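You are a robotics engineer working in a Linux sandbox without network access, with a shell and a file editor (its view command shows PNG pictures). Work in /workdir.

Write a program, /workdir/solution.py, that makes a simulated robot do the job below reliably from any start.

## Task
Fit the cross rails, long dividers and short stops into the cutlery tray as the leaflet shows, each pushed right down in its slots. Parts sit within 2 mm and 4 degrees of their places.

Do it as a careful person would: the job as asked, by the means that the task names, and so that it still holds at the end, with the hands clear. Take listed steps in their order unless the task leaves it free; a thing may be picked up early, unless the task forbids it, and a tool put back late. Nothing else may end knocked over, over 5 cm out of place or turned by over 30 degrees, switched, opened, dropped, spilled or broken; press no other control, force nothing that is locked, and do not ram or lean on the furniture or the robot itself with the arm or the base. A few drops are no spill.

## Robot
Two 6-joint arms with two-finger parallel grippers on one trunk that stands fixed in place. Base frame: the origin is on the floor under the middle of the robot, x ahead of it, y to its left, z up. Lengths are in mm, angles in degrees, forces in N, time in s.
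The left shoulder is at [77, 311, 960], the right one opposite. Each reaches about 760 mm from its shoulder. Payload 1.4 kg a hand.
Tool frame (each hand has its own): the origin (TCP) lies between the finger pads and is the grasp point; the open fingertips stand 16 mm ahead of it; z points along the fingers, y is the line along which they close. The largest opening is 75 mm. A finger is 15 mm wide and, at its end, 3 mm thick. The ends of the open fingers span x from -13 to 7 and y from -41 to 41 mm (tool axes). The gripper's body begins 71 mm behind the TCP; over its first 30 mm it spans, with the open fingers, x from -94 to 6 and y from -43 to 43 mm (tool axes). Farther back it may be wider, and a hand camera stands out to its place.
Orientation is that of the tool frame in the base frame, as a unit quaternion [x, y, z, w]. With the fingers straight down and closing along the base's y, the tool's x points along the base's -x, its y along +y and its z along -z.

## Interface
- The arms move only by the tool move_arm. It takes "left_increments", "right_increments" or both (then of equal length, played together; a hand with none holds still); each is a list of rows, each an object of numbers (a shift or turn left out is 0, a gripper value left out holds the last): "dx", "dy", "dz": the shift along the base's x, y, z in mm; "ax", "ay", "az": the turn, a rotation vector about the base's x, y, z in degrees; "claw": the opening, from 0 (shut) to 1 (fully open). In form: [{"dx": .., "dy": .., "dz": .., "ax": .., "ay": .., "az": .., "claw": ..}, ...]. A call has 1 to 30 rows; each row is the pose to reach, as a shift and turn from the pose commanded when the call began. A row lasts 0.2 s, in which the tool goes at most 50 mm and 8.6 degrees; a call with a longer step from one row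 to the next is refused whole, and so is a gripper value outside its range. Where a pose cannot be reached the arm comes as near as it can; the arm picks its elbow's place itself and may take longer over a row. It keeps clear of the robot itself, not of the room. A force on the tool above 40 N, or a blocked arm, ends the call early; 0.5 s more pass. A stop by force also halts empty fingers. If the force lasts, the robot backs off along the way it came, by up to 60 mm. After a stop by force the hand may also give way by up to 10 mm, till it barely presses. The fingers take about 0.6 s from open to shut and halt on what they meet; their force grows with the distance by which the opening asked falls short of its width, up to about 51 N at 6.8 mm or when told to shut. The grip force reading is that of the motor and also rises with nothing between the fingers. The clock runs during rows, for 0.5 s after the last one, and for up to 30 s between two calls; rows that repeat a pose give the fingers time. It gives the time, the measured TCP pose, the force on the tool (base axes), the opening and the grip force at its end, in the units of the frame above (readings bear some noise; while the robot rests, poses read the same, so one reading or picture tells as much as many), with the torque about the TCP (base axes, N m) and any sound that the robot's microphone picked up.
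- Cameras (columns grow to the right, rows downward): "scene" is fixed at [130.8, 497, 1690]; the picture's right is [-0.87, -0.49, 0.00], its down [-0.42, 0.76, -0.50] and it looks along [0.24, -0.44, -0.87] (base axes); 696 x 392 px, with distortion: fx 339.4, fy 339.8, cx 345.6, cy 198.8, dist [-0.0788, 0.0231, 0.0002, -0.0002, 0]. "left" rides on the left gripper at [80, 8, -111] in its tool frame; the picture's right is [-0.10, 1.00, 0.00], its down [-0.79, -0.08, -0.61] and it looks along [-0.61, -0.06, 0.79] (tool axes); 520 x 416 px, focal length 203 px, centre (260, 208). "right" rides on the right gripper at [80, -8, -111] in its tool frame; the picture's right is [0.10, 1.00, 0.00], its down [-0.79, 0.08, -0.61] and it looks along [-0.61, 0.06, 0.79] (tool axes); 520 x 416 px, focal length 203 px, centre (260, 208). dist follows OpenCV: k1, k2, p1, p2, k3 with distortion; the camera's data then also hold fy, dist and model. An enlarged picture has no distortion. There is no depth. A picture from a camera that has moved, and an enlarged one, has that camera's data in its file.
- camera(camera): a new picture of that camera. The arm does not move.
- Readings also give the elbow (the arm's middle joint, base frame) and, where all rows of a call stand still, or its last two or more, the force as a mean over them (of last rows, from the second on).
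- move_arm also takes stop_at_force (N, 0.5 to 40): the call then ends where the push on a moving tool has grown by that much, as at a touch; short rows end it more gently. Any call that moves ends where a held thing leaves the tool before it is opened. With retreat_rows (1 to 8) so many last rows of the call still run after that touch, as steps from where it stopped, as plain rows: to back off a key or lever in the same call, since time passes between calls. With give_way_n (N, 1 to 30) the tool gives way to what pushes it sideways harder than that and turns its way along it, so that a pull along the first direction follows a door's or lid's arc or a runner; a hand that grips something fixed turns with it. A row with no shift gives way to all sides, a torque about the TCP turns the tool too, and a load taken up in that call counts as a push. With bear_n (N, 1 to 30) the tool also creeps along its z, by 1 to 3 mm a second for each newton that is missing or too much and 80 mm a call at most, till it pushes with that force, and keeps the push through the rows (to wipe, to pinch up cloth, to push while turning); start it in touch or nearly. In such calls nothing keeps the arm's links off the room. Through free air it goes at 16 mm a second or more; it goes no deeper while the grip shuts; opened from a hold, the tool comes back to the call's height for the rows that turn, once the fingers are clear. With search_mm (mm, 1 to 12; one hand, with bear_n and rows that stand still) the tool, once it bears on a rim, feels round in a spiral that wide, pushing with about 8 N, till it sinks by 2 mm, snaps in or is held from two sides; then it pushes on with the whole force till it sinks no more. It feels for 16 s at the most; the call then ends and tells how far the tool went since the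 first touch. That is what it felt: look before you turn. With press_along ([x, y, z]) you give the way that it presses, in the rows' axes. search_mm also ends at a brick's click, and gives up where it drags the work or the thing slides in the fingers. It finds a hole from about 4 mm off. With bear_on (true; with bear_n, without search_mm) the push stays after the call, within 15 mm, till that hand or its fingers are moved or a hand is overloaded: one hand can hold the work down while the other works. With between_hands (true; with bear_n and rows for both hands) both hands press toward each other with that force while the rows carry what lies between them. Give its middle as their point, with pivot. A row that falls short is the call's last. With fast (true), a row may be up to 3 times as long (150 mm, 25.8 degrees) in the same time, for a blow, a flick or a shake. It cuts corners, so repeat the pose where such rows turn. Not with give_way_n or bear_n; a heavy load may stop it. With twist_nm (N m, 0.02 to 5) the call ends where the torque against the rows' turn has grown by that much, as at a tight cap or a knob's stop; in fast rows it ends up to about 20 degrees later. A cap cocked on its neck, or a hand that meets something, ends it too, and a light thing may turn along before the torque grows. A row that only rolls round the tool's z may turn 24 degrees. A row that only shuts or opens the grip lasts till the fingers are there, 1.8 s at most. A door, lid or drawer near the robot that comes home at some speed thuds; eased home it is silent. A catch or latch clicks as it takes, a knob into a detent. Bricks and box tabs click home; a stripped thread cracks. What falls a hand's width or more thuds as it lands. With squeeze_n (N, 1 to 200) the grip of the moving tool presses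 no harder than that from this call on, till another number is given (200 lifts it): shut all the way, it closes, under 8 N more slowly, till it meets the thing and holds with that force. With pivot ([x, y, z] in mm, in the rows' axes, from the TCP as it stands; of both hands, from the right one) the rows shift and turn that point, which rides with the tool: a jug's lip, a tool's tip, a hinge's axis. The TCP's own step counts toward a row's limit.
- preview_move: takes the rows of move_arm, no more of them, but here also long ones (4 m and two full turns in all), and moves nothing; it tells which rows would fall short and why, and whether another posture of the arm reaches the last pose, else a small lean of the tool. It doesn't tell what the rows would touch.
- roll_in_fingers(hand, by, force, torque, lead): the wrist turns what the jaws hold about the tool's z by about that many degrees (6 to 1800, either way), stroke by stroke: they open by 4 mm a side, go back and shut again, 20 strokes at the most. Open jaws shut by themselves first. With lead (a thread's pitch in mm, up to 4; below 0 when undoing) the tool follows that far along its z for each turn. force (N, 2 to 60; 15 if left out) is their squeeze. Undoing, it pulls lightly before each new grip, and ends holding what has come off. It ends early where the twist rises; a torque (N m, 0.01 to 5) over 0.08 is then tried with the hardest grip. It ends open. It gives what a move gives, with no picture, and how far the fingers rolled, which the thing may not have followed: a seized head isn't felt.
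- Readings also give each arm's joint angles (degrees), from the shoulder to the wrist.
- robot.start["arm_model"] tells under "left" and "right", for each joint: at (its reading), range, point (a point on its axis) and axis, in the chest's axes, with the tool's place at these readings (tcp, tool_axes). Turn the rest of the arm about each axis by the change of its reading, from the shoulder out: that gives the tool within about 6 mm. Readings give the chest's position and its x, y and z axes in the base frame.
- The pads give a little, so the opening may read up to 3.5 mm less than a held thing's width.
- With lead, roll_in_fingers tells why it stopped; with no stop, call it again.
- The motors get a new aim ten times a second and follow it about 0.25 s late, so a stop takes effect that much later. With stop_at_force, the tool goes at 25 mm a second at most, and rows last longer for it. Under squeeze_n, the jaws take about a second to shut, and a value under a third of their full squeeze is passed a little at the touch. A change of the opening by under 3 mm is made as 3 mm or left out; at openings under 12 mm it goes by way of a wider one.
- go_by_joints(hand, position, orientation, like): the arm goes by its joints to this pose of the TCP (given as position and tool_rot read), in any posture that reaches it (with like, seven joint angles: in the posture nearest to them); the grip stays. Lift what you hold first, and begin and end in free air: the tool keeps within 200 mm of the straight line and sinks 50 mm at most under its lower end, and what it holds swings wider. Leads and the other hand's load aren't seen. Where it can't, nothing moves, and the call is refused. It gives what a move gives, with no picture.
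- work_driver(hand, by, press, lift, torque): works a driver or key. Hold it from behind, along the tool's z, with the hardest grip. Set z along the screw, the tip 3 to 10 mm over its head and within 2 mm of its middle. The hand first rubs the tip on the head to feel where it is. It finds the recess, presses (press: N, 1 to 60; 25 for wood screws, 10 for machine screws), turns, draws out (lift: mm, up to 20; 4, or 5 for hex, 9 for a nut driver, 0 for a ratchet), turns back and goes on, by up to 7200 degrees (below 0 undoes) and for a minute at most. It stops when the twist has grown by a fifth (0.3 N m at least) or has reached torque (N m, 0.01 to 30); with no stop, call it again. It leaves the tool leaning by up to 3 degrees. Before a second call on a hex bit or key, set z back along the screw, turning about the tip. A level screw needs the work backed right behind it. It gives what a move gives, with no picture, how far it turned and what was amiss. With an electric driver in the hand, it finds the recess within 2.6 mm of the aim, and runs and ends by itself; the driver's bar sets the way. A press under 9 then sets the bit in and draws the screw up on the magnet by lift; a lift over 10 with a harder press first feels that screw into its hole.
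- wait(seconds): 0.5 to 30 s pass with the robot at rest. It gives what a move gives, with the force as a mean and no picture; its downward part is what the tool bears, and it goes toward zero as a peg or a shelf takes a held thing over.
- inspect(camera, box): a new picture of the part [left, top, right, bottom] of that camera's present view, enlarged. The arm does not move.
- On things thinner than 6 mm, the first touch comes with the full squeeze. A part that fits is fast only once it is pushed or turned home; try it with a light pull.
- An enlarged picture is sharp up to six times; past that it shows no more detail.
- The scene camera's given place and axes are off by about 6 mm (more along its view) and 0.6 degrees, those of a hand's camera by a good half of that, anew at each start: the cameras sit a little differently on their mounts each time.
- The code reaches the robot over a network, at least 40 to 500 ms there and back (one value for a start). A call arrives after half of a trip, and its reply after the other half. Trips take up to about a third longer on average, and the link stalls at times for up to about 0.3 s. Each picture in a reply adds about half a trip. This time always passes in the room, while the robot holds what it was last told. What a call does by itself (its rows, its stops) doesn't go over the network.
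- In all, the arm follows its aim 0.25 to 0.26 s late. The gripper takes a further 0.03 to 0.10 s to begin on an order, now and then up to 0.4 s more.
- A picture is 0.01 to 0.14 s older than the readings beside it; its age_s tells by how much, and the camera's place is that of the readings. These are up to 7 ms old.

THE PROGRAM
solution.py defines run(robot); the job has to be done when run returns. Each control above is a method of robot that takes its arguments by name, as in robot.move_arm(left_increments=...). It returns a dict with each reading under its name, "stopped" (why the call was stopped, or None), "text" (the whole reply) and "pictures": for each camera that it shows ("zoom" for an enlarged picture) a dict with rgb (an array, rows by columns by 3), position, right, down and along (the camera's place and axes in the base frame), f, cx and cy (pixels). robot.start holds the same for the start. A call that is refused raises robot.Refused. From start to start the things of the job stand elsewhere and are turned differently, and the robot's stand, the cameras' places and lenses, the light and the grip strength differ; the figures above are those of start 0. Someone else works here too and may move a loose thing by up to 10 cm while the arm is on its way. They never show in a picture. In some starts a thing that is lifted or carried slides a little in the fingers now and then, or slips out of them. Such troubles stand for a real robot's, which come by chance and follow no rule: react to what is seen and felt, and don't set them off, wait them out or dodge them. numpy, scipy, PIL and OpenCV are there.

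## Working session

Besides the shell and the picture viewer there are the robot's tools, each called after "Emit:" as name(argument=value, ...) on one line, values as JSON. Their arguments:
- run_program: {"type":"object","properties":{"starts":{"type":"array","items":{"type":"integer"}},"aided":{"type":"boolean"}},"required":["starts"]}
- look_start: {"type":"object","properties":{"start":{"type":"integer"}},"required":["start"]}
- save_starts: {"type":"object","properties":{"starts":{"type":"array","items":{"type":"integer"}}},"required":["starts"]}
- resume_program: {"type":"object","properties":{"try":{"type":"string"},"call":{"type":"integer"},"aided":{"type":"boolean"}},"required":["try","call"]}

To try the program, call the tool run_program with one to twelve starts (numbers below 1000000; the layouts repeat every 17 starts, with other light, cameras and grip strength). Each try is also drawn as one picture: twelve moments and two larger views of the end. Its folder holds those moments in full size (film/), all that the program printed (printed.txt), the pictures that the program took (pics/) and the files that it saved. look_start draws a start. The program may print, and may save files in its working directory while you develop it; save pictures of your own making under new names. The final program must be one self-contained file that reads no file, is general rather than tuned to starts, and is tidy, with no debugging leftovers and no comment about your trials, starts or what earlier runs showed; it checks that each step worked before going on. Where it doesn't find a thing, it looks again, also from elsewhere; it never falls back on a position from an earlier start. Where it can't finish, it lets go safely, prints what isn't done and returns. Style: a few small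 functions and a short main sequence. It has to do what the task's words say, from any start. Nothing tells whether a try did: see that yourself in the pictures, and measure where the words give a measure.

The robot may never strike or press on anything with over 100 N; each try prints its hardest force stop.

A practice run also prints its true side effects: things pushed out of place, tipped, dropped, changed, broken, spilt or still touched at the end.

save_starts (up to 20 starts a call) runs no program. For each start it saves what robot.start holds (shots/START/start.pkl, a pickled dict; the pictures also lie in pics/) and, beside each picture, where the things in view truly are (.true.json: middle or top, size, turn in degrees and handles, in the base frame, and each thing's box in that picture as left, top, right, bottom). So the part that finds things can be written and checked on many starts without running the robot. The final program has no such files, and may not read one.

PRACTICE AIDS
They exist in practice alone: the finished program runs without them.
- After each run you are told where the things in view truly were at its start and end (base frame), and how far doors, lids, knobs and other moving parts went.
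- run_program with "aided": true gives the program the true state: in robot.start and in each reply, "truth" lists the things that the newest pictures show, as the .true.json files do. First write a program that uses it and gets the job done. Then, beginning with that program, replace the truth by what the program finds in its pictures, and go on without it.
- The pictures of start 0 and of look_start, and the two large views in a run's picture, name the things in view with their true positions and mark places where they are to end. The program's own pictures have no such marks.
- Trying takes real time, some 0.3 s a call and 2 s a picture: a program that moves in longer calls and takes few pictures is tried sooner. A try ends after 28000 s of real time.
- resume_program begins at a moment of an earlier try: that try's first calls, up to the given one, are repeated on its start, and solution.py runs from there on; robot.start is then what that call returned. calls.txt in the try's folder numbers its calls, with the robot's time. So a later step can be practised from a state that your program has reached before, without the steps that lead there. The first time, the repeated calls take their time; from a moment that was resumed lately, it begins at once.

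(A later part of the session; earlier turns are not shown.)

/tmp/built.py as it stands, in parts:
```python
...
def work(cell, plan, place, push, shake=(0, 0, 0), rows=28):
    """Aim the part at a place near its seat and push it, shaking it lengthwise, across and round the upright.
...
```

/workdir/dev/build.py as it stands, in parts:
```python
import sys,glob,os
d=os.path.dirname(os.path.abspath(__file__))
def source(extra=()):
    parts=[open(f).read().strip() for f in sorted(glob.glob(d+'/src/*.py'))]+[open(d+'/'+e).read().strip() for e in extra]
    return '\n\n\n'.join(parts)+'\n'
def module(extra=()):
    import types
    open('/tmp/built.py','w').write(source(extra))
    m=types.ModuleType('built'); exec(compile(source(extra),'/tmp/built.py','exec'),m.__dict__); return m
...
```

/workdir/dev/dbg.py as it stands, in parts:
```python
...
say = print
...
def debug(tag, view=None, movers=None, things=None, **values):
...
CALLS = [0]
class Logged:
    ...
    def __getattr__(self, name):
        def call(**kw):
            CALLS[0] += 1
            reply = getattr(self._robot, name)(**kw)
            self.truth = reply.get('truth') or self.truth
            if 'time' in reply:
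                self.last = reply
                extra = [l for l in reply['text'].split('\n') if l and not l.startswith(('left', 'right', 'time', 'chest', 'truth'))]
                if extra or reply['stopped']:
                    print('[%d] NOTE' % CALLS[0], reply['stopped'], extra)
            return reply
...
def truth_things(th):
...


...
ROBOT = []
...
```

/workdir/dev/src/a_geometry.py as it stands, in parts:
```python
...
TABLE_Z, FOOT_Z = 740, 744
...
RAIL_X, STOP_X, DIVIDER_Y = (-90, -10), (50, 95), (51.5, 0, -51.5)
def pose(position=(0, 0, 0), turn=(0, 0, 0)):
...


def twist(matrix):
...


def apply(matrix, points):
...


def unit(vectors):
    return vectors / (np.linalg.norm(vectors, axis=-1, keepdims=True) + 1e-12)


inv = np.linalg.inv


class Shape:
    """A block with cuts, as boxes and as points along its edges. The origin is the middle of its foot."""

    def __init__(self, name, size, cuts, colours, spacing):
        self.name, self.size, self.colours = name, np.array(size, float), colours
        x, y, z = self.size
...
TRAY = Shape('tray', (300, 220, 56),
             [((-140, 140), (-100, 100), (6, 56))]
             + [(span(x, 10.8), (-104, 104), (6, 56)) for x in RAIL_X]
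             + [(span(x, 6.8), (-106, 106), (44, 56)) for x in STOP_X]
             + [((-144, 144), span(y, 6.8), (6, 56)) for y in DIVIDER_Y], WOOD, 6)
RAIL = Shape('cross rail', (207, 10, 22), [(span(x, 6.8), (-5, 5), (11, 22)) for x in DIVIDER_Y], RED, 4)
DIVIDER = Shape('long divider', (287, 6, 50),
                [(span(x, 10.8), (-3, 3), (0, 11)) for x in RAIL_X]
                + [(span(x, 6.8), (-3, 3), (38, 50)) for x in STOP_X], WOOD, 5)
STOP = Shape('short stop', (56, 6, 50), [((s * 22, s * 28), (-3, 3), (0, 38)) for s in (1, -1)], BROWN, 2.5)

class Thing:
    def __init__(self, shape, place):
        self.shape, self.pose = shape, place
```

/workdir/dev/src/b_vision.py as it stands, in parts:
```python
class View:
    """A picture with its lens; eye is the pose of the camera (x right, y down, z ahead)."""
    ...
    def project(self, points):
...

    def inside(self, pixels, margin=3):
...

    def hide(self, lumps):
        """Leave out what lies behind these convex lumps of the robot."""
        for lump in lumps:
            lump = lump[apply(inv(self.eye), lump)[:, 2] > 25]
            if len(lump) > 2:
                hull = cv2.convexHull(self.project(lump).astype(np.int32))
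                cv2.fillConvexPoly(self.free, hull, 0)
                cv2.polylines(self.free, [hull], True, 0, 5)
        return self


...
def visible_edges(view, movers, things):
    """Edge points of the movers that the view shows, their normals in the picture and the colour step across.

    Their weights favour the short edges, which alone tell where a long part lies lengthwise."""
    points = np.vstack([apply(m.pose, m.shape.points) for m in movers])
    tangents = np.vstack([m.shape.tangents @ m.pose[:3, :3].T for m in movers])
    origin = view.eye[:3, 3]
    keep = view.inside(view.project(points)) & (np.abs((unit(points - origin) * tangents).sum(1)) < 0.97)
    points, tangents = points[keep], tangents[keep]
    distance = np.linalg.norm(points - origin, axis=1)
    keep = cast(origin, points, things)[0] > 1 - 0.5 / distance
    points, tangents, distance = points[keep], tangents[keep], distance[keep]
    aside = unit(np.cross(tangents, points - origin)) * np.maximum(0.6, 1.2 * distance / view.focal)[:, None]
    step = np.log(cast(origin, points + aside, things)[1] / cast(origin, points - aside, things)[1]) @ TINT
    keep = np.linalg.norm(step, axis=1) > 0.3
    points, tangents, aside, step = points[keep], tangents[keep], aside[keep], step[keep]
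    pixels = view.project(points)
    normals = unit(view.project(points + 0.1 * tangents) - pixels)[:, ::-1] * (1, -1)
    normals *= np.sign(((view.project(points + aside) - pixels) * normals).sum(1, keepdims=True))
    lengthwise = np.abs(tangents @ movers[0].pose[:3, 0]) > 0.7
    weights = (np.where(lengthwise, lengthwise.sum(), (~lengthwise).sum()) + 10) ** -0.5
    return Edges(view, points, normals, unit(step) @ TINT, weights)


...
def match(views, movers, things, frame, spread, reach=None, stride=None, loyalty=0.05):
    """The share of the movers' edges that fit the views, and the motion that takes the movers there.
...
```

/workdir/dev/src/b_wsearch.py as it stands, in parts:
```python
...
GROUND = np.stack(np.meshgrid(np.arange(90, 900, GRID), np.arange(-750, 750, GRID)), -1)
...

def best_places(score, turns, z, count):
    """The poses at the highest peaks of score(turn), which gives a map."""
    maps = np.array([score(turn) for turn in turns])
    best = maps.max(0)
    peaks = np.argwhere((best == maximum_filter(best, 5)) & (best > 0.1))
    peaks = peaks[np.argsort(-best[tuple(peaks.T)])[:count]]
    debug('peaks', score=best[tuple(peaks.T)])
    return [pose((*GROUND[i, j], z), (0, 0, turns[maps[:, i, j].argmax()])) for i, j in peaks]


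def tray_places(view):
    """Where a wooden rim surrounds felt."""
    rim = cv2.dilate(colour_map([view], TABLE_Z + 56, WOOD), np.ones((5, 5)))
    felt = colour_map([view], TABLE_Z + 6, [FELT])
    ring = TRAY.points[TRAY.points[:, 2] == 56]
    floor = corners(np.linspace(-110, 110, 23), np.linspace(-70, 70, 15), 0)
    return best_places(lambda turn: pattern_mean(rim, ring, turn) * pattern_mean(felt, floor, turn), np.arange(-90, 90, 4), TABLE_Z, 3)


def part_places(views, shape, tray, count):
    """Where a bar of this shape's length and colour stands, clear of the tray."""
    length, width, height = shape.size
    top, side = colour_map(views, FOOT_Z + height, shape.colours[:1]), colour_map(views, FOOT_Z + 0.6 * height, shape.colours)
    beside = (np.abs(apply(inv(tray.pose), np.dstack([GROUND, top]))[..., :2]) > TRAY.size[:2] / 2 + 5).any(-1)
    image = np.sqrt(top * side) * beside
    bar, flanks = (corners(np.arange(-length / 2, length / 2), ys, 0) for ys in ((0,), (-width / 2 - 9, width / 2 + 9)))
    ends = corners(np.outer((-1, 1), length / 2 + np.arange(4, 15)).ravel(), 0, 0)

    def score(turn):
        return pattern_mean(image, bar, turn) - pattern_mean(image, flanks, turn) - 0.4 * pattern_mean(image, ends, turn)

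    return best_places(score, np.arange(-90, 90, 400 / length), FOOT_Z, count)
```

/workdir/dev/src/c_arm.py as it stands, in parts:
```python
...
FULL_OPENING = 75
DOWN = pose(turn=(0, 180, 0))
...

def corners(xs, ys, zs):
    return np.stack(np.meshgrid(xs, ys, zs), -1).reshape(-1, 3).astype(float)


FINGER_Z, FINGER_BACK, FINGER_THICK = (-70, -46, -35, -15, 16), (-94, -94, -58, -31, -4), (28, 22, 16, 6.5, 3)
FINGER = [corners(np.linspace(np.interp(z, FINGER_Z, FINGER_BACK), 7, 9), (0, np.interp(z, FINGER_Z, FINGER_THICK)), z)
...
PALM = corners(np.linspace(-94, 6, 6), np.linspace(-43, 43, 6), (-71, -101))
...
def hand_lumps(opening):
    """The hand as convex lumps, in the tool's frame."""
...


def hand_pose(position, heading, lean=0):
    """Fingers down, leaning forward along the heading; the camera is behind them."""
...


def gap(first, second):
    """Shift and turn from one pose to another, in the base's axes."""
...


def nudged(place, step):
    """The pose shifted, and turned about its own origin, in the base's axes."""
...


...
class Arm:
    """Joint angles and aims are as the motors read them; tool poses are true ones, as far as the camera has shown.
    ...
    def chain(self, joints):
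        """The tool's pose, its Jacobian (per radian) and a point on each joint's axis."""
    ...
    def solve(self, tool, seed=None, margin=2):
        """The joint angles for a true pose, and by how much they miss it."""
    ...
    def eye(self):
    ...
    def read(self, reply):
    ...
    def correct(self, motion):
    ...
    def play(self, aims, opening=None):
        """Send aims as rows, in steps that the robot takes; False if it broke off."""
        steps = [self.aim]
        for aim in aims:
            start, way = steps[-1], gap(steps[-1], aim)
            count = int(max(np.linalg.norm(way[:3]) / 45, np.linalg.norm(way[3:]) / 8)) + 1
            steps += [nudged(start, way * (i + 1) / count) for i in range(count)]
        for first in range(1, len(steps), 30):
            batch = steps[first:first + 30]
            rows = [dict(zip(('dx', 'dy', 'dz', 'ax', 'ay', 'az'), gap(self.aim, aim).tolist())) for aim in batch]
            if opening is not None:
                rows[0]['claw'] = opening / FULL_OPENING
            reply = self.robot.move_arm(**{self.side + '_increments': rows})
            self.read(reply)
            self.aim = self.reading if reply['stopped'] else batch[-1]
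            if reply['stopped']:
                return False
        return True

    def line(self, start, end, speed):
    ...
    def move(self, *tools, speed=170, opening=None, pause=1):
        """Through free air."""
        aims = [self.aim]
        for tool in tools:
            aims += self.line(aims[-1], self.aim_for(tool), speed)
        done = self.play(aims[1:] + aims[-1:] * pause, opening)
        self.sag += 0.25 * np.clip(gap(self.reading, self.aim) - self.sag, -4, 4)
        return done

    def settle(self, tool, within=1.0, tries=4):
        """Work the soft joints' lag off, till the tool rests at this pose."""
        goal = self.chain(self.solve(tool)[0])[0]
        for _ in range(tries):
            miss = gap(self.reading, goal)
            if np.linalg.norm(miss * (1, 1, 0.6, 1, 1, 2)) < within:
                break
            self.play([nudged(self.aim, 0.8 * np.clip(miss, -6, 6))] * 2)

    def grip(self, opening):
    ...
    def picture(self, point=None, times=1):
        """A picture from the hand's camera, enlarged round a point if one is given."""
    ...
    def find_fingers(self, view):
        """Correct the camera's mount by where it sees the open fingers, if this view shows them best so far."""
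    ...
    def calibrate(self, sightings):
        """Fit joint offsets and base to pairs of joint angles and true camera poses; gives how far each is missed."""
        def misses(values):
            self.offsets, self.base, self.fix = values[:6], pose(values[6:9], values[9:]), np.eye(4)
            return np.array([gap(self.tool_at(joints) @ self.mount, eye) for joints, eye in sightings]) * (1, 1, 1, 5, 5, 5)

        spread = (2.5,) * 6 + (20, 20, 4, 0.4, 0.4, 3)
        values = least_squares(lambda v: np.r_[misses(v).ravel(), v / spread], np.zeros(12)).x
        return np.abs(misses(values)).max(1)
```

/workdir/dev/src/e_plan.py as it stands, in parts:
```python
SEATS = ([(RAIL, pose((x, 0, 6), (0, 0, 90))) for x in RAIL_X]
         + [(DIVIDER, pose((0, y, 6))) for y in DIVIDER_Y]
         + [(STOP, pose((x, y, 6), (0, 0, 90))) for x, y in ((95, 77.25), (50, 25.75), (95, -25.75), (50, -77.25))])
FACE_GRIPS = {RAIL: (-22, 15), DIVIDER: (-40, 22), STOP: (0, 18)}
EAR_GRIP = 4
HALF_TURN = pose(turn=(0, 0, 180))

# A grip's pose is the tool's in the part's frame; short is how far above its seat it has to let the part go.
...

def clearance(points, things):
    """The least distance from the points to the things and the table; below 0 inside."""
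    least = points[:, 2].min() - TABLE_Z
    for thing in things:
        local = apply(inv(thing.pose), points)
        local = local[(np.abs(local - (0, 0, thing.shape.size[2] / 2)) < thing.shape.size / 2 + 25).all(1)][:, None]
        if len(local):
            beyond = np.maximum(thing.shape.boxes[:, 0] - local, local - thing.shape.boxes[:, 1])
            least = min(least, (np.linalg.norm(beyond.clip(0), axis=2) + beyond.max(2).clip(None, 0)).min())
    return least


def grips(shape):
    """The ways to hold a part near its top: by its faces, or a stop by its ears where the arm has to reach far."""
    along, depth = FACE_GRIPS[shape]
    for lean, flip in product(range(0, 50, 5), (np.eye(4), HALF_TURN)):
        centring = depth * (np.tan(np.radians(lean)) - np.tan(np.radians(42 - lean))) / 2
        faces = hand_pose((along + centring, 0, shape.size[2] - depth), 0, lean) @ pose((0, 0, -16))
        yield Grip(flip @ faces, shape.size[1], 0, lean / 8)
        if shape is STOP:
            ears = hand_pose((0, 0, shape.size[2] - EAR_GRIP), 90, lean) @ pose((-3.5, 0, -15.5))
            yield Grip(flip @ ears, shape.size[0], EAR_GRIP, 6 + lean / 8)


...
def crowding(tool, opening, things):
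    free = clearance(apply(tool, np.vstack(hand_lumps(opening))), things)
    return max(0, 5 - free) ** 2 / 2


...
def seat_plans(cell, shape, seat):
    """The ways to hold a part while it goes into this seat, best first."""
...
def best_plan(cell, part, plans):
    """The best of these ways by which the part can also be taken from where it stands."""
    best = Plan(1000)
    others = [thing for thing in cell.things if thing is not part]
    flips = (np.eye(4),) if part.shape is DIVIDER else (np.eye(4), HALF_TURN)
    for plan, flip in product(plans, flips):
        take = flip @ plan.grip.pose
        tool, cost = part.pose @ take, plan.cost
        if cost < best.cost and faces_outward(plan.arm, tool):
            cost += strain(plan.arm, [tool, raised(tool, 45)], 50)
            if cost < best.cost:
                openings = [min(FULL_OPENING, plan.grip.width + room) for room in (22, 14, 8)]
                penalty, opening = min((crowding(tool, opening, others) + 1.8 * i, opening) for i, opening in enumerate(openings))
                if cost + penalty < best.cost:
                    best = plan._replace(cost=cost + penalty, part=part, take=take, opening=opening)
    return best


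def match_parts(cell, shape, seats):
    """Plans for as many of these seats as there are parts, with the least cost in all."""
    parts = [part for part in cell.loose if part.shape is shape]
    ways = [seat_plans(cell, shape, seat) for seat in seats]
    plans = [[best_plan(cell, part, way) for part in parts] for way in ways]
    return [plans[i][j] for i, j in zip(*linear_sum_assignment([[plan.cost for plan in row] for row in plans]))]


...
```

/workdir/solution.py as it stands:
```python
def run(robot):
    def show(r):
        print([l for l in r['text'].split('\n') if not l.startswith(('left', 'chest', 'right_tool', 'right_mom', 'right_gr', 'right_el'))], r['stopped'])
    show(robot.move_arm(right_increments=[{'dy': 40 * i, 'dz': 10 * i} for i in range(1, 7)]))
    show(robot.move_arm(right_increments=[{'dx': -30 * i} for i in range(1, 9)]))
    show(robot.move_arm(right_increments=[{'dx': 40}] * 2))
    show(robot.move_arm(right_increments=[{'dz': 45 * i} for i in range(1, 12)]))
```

```bash
cd /workdir/dev; cp -r src /tmp/src_before; python3 - <<'EOF'
def edit(path, *pairs):
    s=open(path).read()
    for a,b in pairs:
        assert s.count(a)==1,(path,a,s.count(a))
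        s=s.replace(a,b)
    open(path,'w').write(s)

edit('src/a_geometry.py',
("inv = np.linalg.inv\n", "inv = np.linalg.inv\nHALF_TURN = pose(turn=(0, 0, 180))\nWAYS_ROUND = (np.eye(4), HALF_TURN)\n\n\nclass Trouble(Exception):\n    \"\"\"A step did not work.\"\"\"\n"),
("""class Thing:
    def __init__(self, shape, place):
        self.shape, self.pose = shape, place
""","""SEATS = {RAIL: [pose((x, 0, 6), (0, 0, 90)) for x in RAIL_X],
         DIVIDER: [pose((0, y, 6)) for y in DIVIDER_Y],
         STOP: [pose((x, y, 6), (0, 0, 90)) for x, y in ((95, 77.25), (50, 25.75), (95, -25.75), (50, -77.25))]}


class Thing:
    def __init__(self, shape, place):
        self.shape, self.pose = shape, place

    @property
    def points(self):
        return apply(self.pose, self.shape.points)


def clearance(points, things):
    \"\"\"The least distance from the points to the things; below 0 inside.\"\"\"
    least = 25
    for thing in things:
        local = apply(inv(thing.pose), points)
        local = local[(np.abs(local - (0, 0, thing.shape.size[2] / 2)) < thing.shape.size / 2 + 25).all(1)][:, None]
        if len(local):
            beyond = np.maximum(thing.shape.boxes[:, 0] - local, local - thing.shape.boxes[:, 1])
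            least = min(least, (np.linalg.norm(beyond.clip(0), axis=2) + beyond.max(2).clip(None, 0)).min())
    return least
"""),
("def unit(vectors):", """def yaw(place):
    return np.degrees(np.arctan2(place[1, 0], place[0, 0]))


def on_table(place):
    return pose((*place[:2, 3], TABLE_Z), (0, 0, yaw(place)))


def raised(place, height):
    return pose((0, 0, height)) @ place


def corners(xs, ys, zs):
    return np.stack(np.meshgrid(xs, ys, zs), -1).reshape(-1, 3).astype(float)


def unit(vectors):"""))
s=open('src/a_geometry.py').read().replace("2.5)\n\n\nSEATS","2.5)\nSEATS"); open('src/a_geometry.py','w').write(s)

edit('src/c_arm.py',
("""def corners(xs, ys, zs):
    return np.stack(np.meshgrid(xs, ys, zs), -1).reshape(-1, 3).astype(float)


""",""),
("""            self.aim = self.reading if reply['stopped'] else batch[-1]
            if reply['stopped']:
                return False
        return True
""","""            if reply['stopped'] or 'out of reach' in reply['text']:
                self.aim = nudged(self.reading, self.sag)
                return
            self.aim = batch[-1]
"""),
("""steps that the robot takes; False if it broke off.""","""steps that the robot takes."""),
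("""        done = self.play(aims[1:] + aims[-1:] * pause, opening)
        self.sag += 0.25 * np.clip(gap(self.reading, self.aim) - self.sag, -4, 4)
        return done
""","""        self.play(aims[1:] + aims[-1:] * pause, opening)
        self.sag += 0.25 * np.clip(gap(self.reading, self.aim) - self.sag, -4, 4)
"""),
("""        \"\"\"Work the soft joints' lag off, till the tool rests at this pose.\"\"\"
        goal = self.chain(self.solve(tool)[0])[0]
        for _ in range(tries):
            miss = gap(self.reading, goal)
            if np.linalg.norm(miss * (1, 1, 0.6, 1, 1, 2)) < within:
                break
            self.play([nudged(self.aim, 0.8 * np.clip(miss, -6, 6))] * 2)
""","""        \"\"\"Work the soft joints' lag off, till the tool rests at this pose; gives how far from it the tool stays.\"\"\"
        goal, start, lead = self.chain(self.solve(tool)[0])[0], self.aim, np.zeros(6)
        for _ in range(tries):
            miss = gap(self.reading, goal)
            if np.linalg.norm(miss * (1, 1, 0.6, 1, 1, 2)) < within or np.abs(lead).max() == 8:
                break
            lead = np.clip(lead + 0.8 * np.clip(miss, -6, 6), -8, 8)
            self.play([nudged(start, lead)] * 2)
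        return np.linalg.norm(gap(self.tool, tool)[:3])
"""),
("spread = (2.5,) * 6 + (20, 20, 4, 0.4, 0.4, 3)","spread = (2.5,) * 6 + (60, 60, 4, 0.4, 0.4, 8)"))

edit('src/b_wsearch.py',
("""def best_places(score, turns, z, count):
    \"\"\"The poses at the highest peaks of score(turn), which gives a map.\"\"\"
    maps = np.array([score(turn) for turn in turns])
    best = maps.max(0)
    peaks = np.argwhere((best == maximum_filter(best, 5)) & (best > 0.1))
    peaks = peaks[np.argsort(-best[tuple(peaks.T)])[:count]]
    debug('peaks', score=best[tuple(peaks.T)])
    return [pose((*GROUND[i, j], z), (0, 0, turns[maps[:, i, j].argmax()])) for i, j in peaks]
""","""def best_places(score, turns, z, apart, count):
    \"\"\"The poses at the highest peaks of the maps score(turn), some way apart lengthwise or across.\"\"\"
    maps = np.array([score(turn) for turn in turns])
    best, places = maps.max(0), []
    while len(places) < count and best.max() > 0.08:
        i, j = np.unravel_index(best.argmax(), best.shape)
        places.append(pose((*GROUND[i, j], z), (0, 0, turns[maps[:, i, j].argmax()])))
        debug('peak', score=best.max(), at=twist(places[-1])[[0, 1, 5]])
        best[within(places[-1], apart)] = 0
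    return places
"""),
("def best_places", """def within(place, half_sides):
    \"\"\"The spots of the map that lie in a rectangle round this pose.\"\"\"
    return (np.abs((GROUND - place[:2, 3]) @ place[:2, :2]) < half_sides).all(-1)


def best_places"""),
("np.arange(-90, 90, 4), TABLE_Z, 3)\n", """np.arange(-90, 90, 4), TABLE_Z, 25, 3)


def locate_tray(view):
    \"\"\"The tray's pose as this view alone has it, or None.\"\"\"
    best, found = 0.8, None
    for place, way in product(tray_places(view), WAYS_ROUND):
        tray = Thing(TRAY, place @ way)
        for reach in ((12, 12, 30, 0, 0, 4), (6, 6, 15, 0, 0, 2), None):
            share, motion = match([view], [tray], [tray], raised(tray.pose, 40), (6, 6, 12, 3, 3, 3), reach, (3, 3, 15, 1, 1, 2))
            tray.pose = motion @ tray.pose
        debug('tray', view, [tray], [tray], share=share, shown=view.shows(tray), at=twist(tray.pose))
        if share > best and view.shows(tray) > 0.7:
            best, found = share, tray.pose
    return found
"""),
("def part_places(views, shape, tray, count):","def part_places(views, shape, tray):"),
("""    beside = (np.abs(apply(inv(tray.pose), np.dstack([GROUND, top]))[..., :2]) > TRAY.size[:2] / 2 + 5).any(-1)
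    image = np.sqrt(top * side) * beside
""","""    image = np.sqrt(top * side) * ~within(tray.pose, TRAY.size[:2] / 2 + 3)
"""),
("FOOT_Z, count)","FOOT_Z, (0.7 * length, 12), 8)"))

edit('src/b_vision.py',
("    def hide(self, lumps):","""    def shows(self, thing):
        return self.inside(self.project(thing.points)).mean()

    def hide(self, lumps):"""),
("points = np.vstack([apply(m.pose, m.shape.points) for m in movers])","points = np.vstack([m.points for m in movers])"))

edit('src/e_plan.py',
("""SEATS = ([(RAIL, pose((x, 0, 6), (0, 0, 90))) for x in RAIL_X]
         + [(DIVIDER, pose((0, y, 6))) for y in DIVIDER_Y]
         + [(STOP, pose((x, y, 6), (0, 0, 90))) for x, y in ((95, 77.25), (50, 25.75), (95, -25.75), (50, -77.25))])
""",""),
("HALF_TURN = pose(turn=(0, 0, 180))\n","PULL = 45\n"),
("(np.eye(4), HALF_TURN)):\n        centring","WAYS_ROUND):\n        centring"),
("    flips = (np.eye(4),) if part.shape is DIVIDER else (np.eye(4), HALF_TURN)\n    for plan, flip in product(plans, flips):","    for plan, flip in product(plans, WAYS_ROUND[:1] if part.shape is DIVIDER else WAYS_ROUND):"),
("""    free = clearance(apply(tool, np.vstack(hand_lumps(opening))), things)
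    return max(0, 5 - free) ** 2 / 2
""","""    points = apply(tool, np.vstack(hand_lumps(opening)))
    return max(0, 5 - clearance(points, things), 5 + TABLE_Z - points[:, 2].min()) ** 2 / 2
"""))
s=open('src/e_plan.py').read()
a=s.index('def clearance'); b=s.index('def grips')
s=s[:a]+s[b:]
s=s[:s.index('def match_parts')]+'''def match_parts(cell, shape):
    """Plans for the empty seats of this kind, as far as there are parts, with the least cost in all."""
    parts = [part for part in cell.loose if part.shape is shape]
    ways = [seat_plans(cell, shape, seat) for seat in cell.empty(shape)]
    plans = [[best_plan(cell, part, way) for part in parts] for way in ways]
    return [plans[i][j] for i, j in zip(*linear_sum_assignment([[plan.cost for plan in row] for row in plans]))]


def too_far(cell, shape):
    """Whether the arms would reach these seats much better with the tray pulled toward the robot."""
    shift, costs = pose(-PULL * cell.ahead[:3, 0]), []
    for motion in (shift, inv(shift)):
        costs.append(max([plan.cost for plan in match_parts(cell, shape)], default=0))
        cell.move_tray(motion)
    return costs[0] > costs[1] + 10
'''
open('src/e_plan.py','w').write(s)
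EOF
cat > src/d_cell.py <<'EOF'
SAFE_Z = TABLE_Z + 78
# From where a hand seeks the tray (x, y toward its own side, z, heading, lean), and spots round the tray to look down on.
POSTS = ((300, 250, 1060, -25, 15), (330, 80, 1080, -20, 10), (300, 300, 1060, 10, 15), (240, 180, 1080, -45, 0))
SPOTS = ((0, -240), (0, 200), (-80, -290), (-80, 270), (60, -200), (60, 170), (0, -380), (0, 360), (-180, -100), (-180, 100))


def viewpoint(arm, target, heading, lean, distance):
    """The tool pose at which the camera has the target in the free part of its picture."""
    tool = hand_pose((0, 0, 0), heading, lean)
    return pose(target - apply(tool @ arm.mount, distance * unit(np.array([0, -0.45, 1])))) @ tool


def reachable(arm, tools):
    """Those of these poses that are in free air and well within reach, each with its joint angles."""
    found = []
    for tool in tools:
        points = apply(tool, np.vstack(hand_lumps(FULL_OPENING)))
        if points[:, 2].min() > SAFE_Z + 30 and points[:, 0].min() > 170:
            joints, miss = arm.solve(tool, arm.zero, margin=12)
            if miss < 1:
                found.append((tool, joints))
    return found


def viewpoints(arm, target, distances):
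    bearing = np.degrees(np.arctan2(*(target - arm.pivots[0])[1::-1]))
    return reachable(arm, [viewpoint(arm, target, bearing + turn, lean, distance)
                           for distance, lean, turn in product(distances, (0, 15, 30), (0, -40, 40, -80, 80))])


class Cell:
    """What is known of the tray and the parts, and the arms that look at them."""

    def __init__(self, robot):
        self.arms = [Arm(robot, side) for side in ('left', 'right')]
        self.tray, self.loose, self.done = None, [], []

    @property
    def fitted(self):
        return [self.tray] + [plan.part for plan in self.done]

    @property
    def things(self):
        return self.fitted + self.loose

    @property
    def middle(self):
        return raised(self.tray.pose, 50)[:3, 3]

    @property
    def ahead(self):
        """The tray's pose, with x away from the robot."""
        return self.tray.pose @ WAYS_ROUND[int(self.tray.pose[0, 0] < 0)]

    def empty(self, shape):
        return [seat for seat in SEATS[shape] if not any(plan.seat is seat for plan in self.done)]

    def lacks(self, shape):
        return len(self.empty(shape)) > sum(part.shape is shape for part in self.loose)

    def other(self, arm):
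        return self.arms[arm is self.arms[0]]

    def move_tray(self, motion):
        for thing in self.fitted:
            thing.pose = motion @ thing.pose

    def travel(self, arm, tool, opening=None):
        """Up, across and down."""
        points = np.vstack(hand_lumps(arm.opening) + ([apply(arm.hold, arm.held.shape.points)] if arm.held else []))
        rise, fall = (SAFE_Z - apply(end, points)[:, 2].min() for end in (arm.tool, tool))
        if rise > 5:
            arm.move(raised(arm.tool, rise), speed=120)
        arm.correct(inv(arm.fix))
        arm.move(*([raised(tool, fall)] if fall > 5 else []), tool, opening=opening, pause=2)

    def park(self, arm):
        self.travel(arm, hand_pose((270, 420 * arm.sign, TABLE_Z + 250), 0))

    def make_room(self, worker, *tools):
        """Park the idle arm if it is near the way of the working one through these poses."""
        idle = self.other(worker)
        tree = cKDTree(np.vstack(idle.lumps()))
        joints = np.linspace(*[worker.solve(tool, worker.zero)[0] for tool in (tools[0], tools[-1])], 4)
        if min(tree.query(np.vstack(worker.lumps(q)))[0].min() for q in joints) < 80:
            self.park(idle)

    def stand_by(self, arm, part):
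        """Put an empty hand where it is clear of the other arm and faces the part."""
        lumps = self.other(arm).lumps()
        tree, middle = cKDTree(np.vstack(lumps)), part.points.mean(0)

        def cost(option):
            tool, joints = option
            view = View(arm.lens, tool @ arm.mount).hide(lumps)
            sight = middle - view.eye[:3, 3]
            end_on = (unit(sight[:2]) @ part.pose[:2, 0]) ** 2
            room = tree.query(np.vstack(arm.lumps(joints)))[0].min()
            beyond = apply(inv(self.ahead) @ tool, PALM)[:, 0].max() - 150
            return (8 * (1 - view.shows(part)) + 6 * end_on + max(0, 90 - room) / 5 + max(0, beyond) / 10
                    + np.linalg.norm(sight) / 150 + np.abs(joints - arm.joints).max() / 100)

        options = reachable(arm, [viewpoint(arm, (middle + self.middle) / 2, -arm.sign * heading, lean, distance)
                                  for heading, lean, distance in product(range(-15, 120, 15), (20, 33, 45), (290, 360, 450))])
        tool, joints = min(options or [(arm.tool, arm.joints)], key=cost)
        debug('post', tool=twist(tool)[:3], heading=yaw(tool @ DOWN), joints=joints, cost=cost((tool, joints)), options=len(options))
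        if np.abs(joints - arm.joints).max() > 3:
            self.travel(arm, tool, FULL_OPENING)

    def place_eye(self, arm, view, doubt):
        """Correct the arm's pose, which is off by up to doubt degrees, by where its camera sees the tray."""
        stride, spread = np.degrees(3 / view.focal), np.array((2, 2, 2, 0.5, 0.5, 0.5)) * doubt
        lattice = (0, 0, 4 * doubt, doubt + 0.5, doubt + 0.5, doubt - 1), (1, 1, 15, stride, stride, 2.5)
        share, motion = match([view], self.fitted, self.things, view.eye, spread, *lattice)
        if share > 0.4:
            view.eye = inv(motion) @ view.eye
            share, motion = match([view], self.fitted, self.things, view.eye, spread)
            view.eye = inv(motion) @ view.eye
        debug('eye', view, self.fitted, self.things, share=share, moved=gap(arm.tool, view.eye @ inv(arm.mount)))
        if share > 0.68:
            arm.correct(view.eye @ inv(arm.eye))
        view.eye = arm.eye
        return share > 0.68

    def follow_tray(self, arm, view):
        """As place_eye, for an arm at rest in free air: a shift along the table counts as the tray's."""
        fix = arm.fix
        if not self.place_eye(arm, view, 2):
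            return False
        shift = on_table(fix @ inv(arm.fix) @ self.tray.pose) @ inv(self.tray.pose)
        self.move_tray(shift)
        arm.correct(shift)
        view.eye = arm.eye
        return True

    def seek_tray(self, arm):
        """Look far round its last place for a tray that was moved."""
        view = arm.picture().hide(self.other(arm).lumps())
        share, motion = match([view], self.fitted, self.things, self.tray.pose, (4, 4, 2, 0.5, 0.5, 1),
                              (105, 105, 0, 0, 0, 20), (5, 5, 1, 1, 1, 2.5))
        debug('seek', share=share, moved=twist(inv(self.tray.pose) @ motion @ self.tray.pose))
        if share > 0.6:
            self.move_tray(on_table(motion @ self.tray.pose) @ inv(self.tray.pose))

    def observe(self, arm, part):
        """An enlarged view of a part and the tray from an empty hand, as a list that is empty if the tray is not in it."""
        middle = apply(part.pose, (0, 0, part.shape.size[2] / 3))
        times = 1.28 * np.linalg.norm(arm.eye[:3, 3] - middle) / (part.shape.size[0] / 2 + 100)
        view = arm.picture(middle, max(1.2, times)).hide(self.other(arm).lumps())
        if self.follow_tray(arm, view):
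            return [view]
        self.seek_tray(arm)
        return [view] if self.follow_tray(arm, view) else []

    def see_part(self, part, views, frame, spread, *lattice):
        """Move the part to where the views show it; gives the share of its edges that fit."""
        share, motion = match(views, [part], self.things, frame, spread, *lattice)
        before = part.pose
        if share > 0.3:
            part.pose = motion @ part.pose
            share, motion = match(views, [part], self.things, frame, np.array(spread) / 3)
        part.pose = motion @ part.pose if share > 0.4 else before
        for view in views:
            debug('part', view, [part], self.things, share=share, moved=twist(inv(frame) @ part.pose @ inv(before) @ frame))
        return share
EOF
cat > src/d_survey.py <<'EOF'
def find_tray(cell, arm):
    """Look from post to post for the tray; gives the joint angles and the true camera pose where it was seen."""
    for x, y, z, heading, lean in POSTS:
        cell.travel(arm, hand_pose((x, y * arm.sign, z), heading * arm.sign, lean), FULL_OPENING)
        view = arm.picture()
        arm.find_fingers(view)
        view.eye = arm.eye
        seen = locate_tray(view)
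        if seen is not None:
            cell.tray = cell.tray or Thing(TRAY, on_table(seen))
            seen = seen @ WAYS_ROUND[int(seen[:3, 0] @ cell.tray.pose[:3, 0] < 0)]
            return arm.joints, cell.tray.pose @ inv(seen) @ view.eye
    raise Trouble(f'the {arm.side} camera does not find the tray')


def calibrate(cell, arm):
    """Look at the tray from well-spread postures and fit the arm's model to what the camera saw; gives the views."""
    sightings, views = [find_tray(cell, arm)], []
    arm.calibrate(sightings)
    options = viewpoints(arm, cell.middle, (260, 330))
    while options and len(sightings) < 5:
        distances = [min(np.linalg.norm(joints - seen) for seen, _ in sightings) for _, joints in options]
        cell.travel(arm, options.pop(np.argmax(distances))[0])
        view = arm.picture()
        arm.find_fingers(view)
        view.eye = arm.eye
        if cell.place_eye(arm, view, 5):
            sightings.append((arm.joints, view.eye))
            views.append(view)
            misses = arm.calibrate(sightings)
            debug('miss', joints=arm.joints, miss=misses, offsets=arm.offsets, base=twist(arm.base))
            if misses.max() > 5:
                sightings.pop(misses.argmax())
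                arm.calibrate(sightings)
        else:
            sightings = [find_tray(cell, arm)]
            arm.calibrate(sightings)
    return views


def find_parts(cell, views, shape):
    """Add the parts of this shape that the views show to the loose ones."""
    for place in part_places(views, shape, cell.tray):
        if cell.lacks(shape) and clearance(apply(place, shape.points), cell.loose) > 2:
            part, fits = Thing(shape, place), []
            nearest = sorted(views, key=lambda view: -view.shows(part) / np.linalg.norm((view.eye - place)[:3, 3]))[:3]
            cell.loose.append(part)
            for way in WAYS_ROUND if shape is DIVIDER else WAYS_ROUND[:1]:
                part.pose = place @ way
                share = cell.see_part(part, nearest, part.pose, (3, 3, 3, 0.3, 0.3, 1), (9, 6, 4, 0, 0, 2), (3, 2, 4, 1, 1, 1))
                fits.append((share, part.pose))
            share, part.pose = max(fits, key=lambda fit: fit[0])
            debug('found', name=shape.name, shares=[fit[0] for fit in fits], at=twist(part.pose), err=find_error(cell, part))
            if share < 0.55 or clearance(part.points, cell.loose[:-1]) < 0:
                cell.loose.pop()


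def look_down(cell, spot):
    """A view from above of a spot beside the tray, as a list that is empty if no hand gets there."""
    target = apply(cell.ahead, (*spot, 40))
    arm = min(cell.arms, key=lambda arm: np.linalg.norm(arm.pivots[0] - target))
    for tool, _ in viewpoints(arm, target, (300, 360))[:1]:
        cell.make_room(arm, arm.tool, tool)
        cell.travel(arm, tool, FULL_OPENING)
        view = arm.picture().hide(cell.other(arm).lumps())
        cell.place_eye(arm, view, 2)
        return [view]
    return []


def search(cell, shapes, views=()):
    """Look round the tray till the parts of these shapes are all found."""
    views = list(views)
    for spots in zip(SPOTS[::2], SPOTS[1::2]):
        if any(map(cell.lacks, shapes)):
            views += [view for spot in spots for view in look_down(cell, spot)]
            for shape in filter(cell.lacks, SEATS if views else ()):
                find_parts(cell, views, shape)


def survey(cell):
    views = []
    for arm in cell.arms:
        cell.park(cell.other(arm))
        views += calibrate(cell, arm)
    search(cell, SEATS, views)
EOF
cat >> dbg.py <<'EOF'


def find_error(cell, part):
    '''Estimated minus true pose of a loose part relative to the tray, in the part's frame.'''
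    things = truth_things(ROBOT[0].truth) if ROBOT and ROBOT[0].truth else []
    trays = [t for t in things if t.shape is TRAY]
    SEEN.extend(t for t in things if t.shape is not TRAY)
    if trays:
        SEEN_TRAY[:] = trays
    same = [t for t in SEEN if t.shape is part.shape]
    if not SEEN_TRAY or not same:
        return 0
    mine = SEEN_TRAY[0].pose @ inv(cell.tray.pose) @ part.pose
    return twist(inv(min(same, key=lambda t: np.linalg.norm(t.pose[:3, 3] - mine[:3, 3])).pose) @ mine)


SEEN, SEEN_TRAY = [], []
EOF
cat > exp6.py <<'EOF'
@guarded
def run(robot):
    cell = Cell(robot)
    survey(cell)
    say(CALLS, [(p.shape.name, twist(inv(cell.tray.pose) @ p.pose)[[0, 1, 2, 5]].round().tolist()) for p in cell.loose])
EOF
python3 - <<'EOF'
s=open('/workdir/dev/dbg.py').read()
s=s.replace("            self.truth = reply.get('truth') or self.truth\n","            self.truth = reply.get('truth') or self.truth\n            if reply.get('truth') and CALLS[0] < 60:\n                SEEN.extend(t for t in truth_things(self.truth) if t.shape is not TRAY)\n")
s=s.replace("not l.startswith(('left', 'right', 'time', 'chest', 'truth'))","not l.startswith(('left_', 'right_', 'time', 'chest', 'truth'))")
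open('/workdir/dev/dbg.py','w').write(s)
EOF
time python3 sim.py 5 dbg.py exp6.py; grep -v "_part\|peak" /tmp/sim/log.txt | cut -c1-170 | tail -40
```

```text
[26] [('cross rail', [0.0, -195.0, 5.0, -0.0]), ('cross rail', [-0.0, -155.0, 5.0, 0.0]), ('long divider', [0.0, -235.0, 5.0, 0.0]), ('long divider', [-0.0, -275.0, 5.0, 0.0]), ('long divider', [-11.0, -342.0, 0.0, 3.0]), ('short stop', [-82.0, 172.0, 5.0, -90.0]), ('short stop', [-27.0, 172.0, 5.0, -90.0]), ('short stop', [83.0, 172.0, 5.0, 89.0]), ('short stop', [28.0, 172.0, 5.0, -90.0])]
[5] miss joints=[ 49.7  15.8  88.7  57.2 114.4  51.1] miss=[0.2 0.2] offsets=[-0.   0.3 -0.2  0.1  0.  -0.1] base=[ 0.8 -3.   0.2 -0.2 -0.1  0.1]
[7] fingers share=0.21 moved=[-0.4  6.6  6.  -0.  -0.   0. ]
[7] d008_eye.jpg share=0.92 moved=[-0.6 -0.3  0.7  0.1 -0.   0.1]
[7] miss joints=[ 33.3  38.8  62.3  67.6  80.3 -40.2] miss=[0.3 0.3 0.4] offsets=[-0.   0.2 -0.1  0.1  0.1  0.1] base=[ 1.6 -2.4  0.1 -0.2 -0.1 -0.1]
[9] fingers share=0.21 moved=[-2.7  4.3 12.  -0.  -0.   0. ]
[9] d009_eye.jpg share=0.91 moved=[-0.1  0.2  0.2  0.   0.  -0.1]
[9] miss joints=[ 34.9  14.6 103.5  31.9  90.2   0.2] miss=[0.4 0.3 0.5 0.2] offsets=[-0.   0.2 -0.1  0.1  0.   0.1] base=[ 1.9 -1.9  0.2 -0.1 -0.1 -0.1]
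[11] fingers share=0.26 moved=[-1.3  8.2 -5.8  0.   0.  -0. ]
[11] d010_eye.jpg share=0.94 moved=[ 0.3  0.3  0.1 -0.1  0.1  0. ]
[11] miss joints=[36.2 39.5 61.1 68.  99.9 40.7] miss=[0.4 0.4 0.6 0.2 0.4] offsets=[-0.   0.1  0.   0.  -0.  -0. ] base=[ 2.  -2.4  0.4 -0.1 -0.1  0. ]
[14] fingers share=0.15 moved=[  8.4 -11.6 -11.9   0.   -0.   -0. ]
[14] d011_tray.jpg share=0.93 shown=0.86 at=[444.6  34.6 740.8  -0.4   0.1  -0.1]
[14] d012_tray.jpg share=0.86 shown=0.85 at=[444.4  34.3 741.2   0.3   0.7 180. ]
[14] d013_tray.jpg share=0.93 shown=0.86 at=[444.6  34.5 740.9  -0.4   0.1  -0.1]
[14] d014_tray.jpg share=0.86 shown=0.85 at=[444.4  34.3 741.2   0.3   0.7 180. ]
[14] d015_tray.jpg share=0.45 shown=0.87 at=[399.9  32.7 743.   -0.8   0.   -0. ]
[14] d016_tray.jpg share=0.45 shown=0.86 at=[ 399.2   32.7  742.9   -0.8   -1.2 -179.7]
[16] fingers share=0.25 moved=[ 6.5 10.1 -8.8 -0.   0.  -0. ]
[16] d017_eye.jpg share=0.94 moved=[ 1.1  1.3  3.4 -0.3 -0.3 -0.1]
[16] miss joints=[ 54.6  26.   74.2  61.  114.1  49.6] miss=[0.7 0.8] offsets=[-0.   0.3  0.  -0.3  0.1 -0.2] base=[ 0.5  8.   0.7  0.5 -0.1 -0.1]
[18] fingers share=0.28 moved=[ -1.3  11.7 -11.9  -0.    0.   -0. ]
[18] d018_eye.jpg share=0.97 moved=[-0.3  0.7  1.2 -0.3  0.1 -0.1]
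[18] miss joints=[41.4 51.8 39.7 73.8 90.3  0.4] miss=[1.2 0.7 0.8] offsets=[-0.   0.1  0.3 -0.1  0.2  0.1] base=[ 3.7  7.   0.   0.5 -0.2  0.3]
[20] fingers share=0.19 moved=[ 3.8  9.7  9.7 -0.  -0.  -0. ]
[20] d019_eye.jpg share=0.95 moved=[ 0.7 -0.3  0.8  0.   0.  -0.1]
[20] miss joints=[ 32.8  32.2  77.2  49.6  68.3 -44.1] miss=[1.2 0.8 0.8 0.5] offsets=[-0.   0.1  0.2  0.1  0.1  0.2] base=[ 4.8  6.4 -0.5  0.5 -0.3  0.3]
[22] fingers share=0.22 moved=[-0.5  3.5 12.1 -0.   0.  -0. ]
[22] d020_eye.jpg share=0.93 moved=[-0.1  0.3  0.4 -0.1 -0.  -0.1]
[22] miss joints=[41.3 23.9 90.7 35.5 90.3  0.2] miss=[1.2 0.7 0.7 0.4 0.6] offsets=[-0.   0.1  0.1  0.1  0.2  0.1] base=[ 4.8  7.3 -0.4  0.5 -0.3  0.3]
[24] d021_eye.jpg share=0.97 moved=[-0.1  0.1  2.  -0.3 -0.1 -0. ]
[26] d022_eye.jpg share=0.93 moved=[-0.6 -0.2 -0.5  0.  -0.2  0. ]
[26] found name=cross rail shares=[0.9] at=[ 445.2 -159.8  745.1   -0.     0.     0. ] err=[ 0.1 -0.   0.1 -0.   0.  -0. ]
[26] found name=cross rail shares=[0.9] at=[ 445.  -119.8  745.4   -0.    -0.     0.1] err=[-0.  -0.1  0.4 -0.  -0.   0. ]
[26] found name=long divider shares=[0.8 0.7] at=[ 445.6 -199.8  745.1   -0.1   -0.     0.1] err=[ 0.5 -0.   0.1 -0.1 -0.   0. ]
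[26] found name=long divider shares=[0.8 0.7] at=[ 445.1 -239.8  744.7    0.    -0.1    0.1] err=[-0.1 -0.1 -0.3  0.  -0.1  0. ]
[26] found name=long divider shares=[0.9 0.8] at=[ 434.  -306.5  740.2    0.     0.1    3. ] err=[-0.2  0.2  0.2  0.   0.1 -0. ]
[26] found name=short stop shares=[1.] at=[362.9 207.1 745.2   0.2  -0.1 -90.1] err=[ 0.1  0.1  0.2  0.2  0.1 -0.1]
[26] found name=short stop shares=[1.] at=[417.7 206.8 745.5  -0.1   0.  -89.9] err=[ 0.5 -0.1  0.5 -0.1 -0.   0.1]
[26] found name=short stop shares=[0.9] at=[527.8 207.  745.   -0.1   0.   89.4] err=[  0.3  -0.1   0.1  -0.1  -0.  179.4]
[26] found name=short stop shares=[0.9] at=[472.9 207.1 744.7   0.1  -0.1 -90. ] err=[ 0.1  0.  -0.3  0.1 -0.  -0.1]
real	0m15.872s
user	0m15.661s
sys	0m0.540s
```

```bash
cd /workdir/dev; python3 build.py dbg.py exp6.py
```

```text
1322 lines
```

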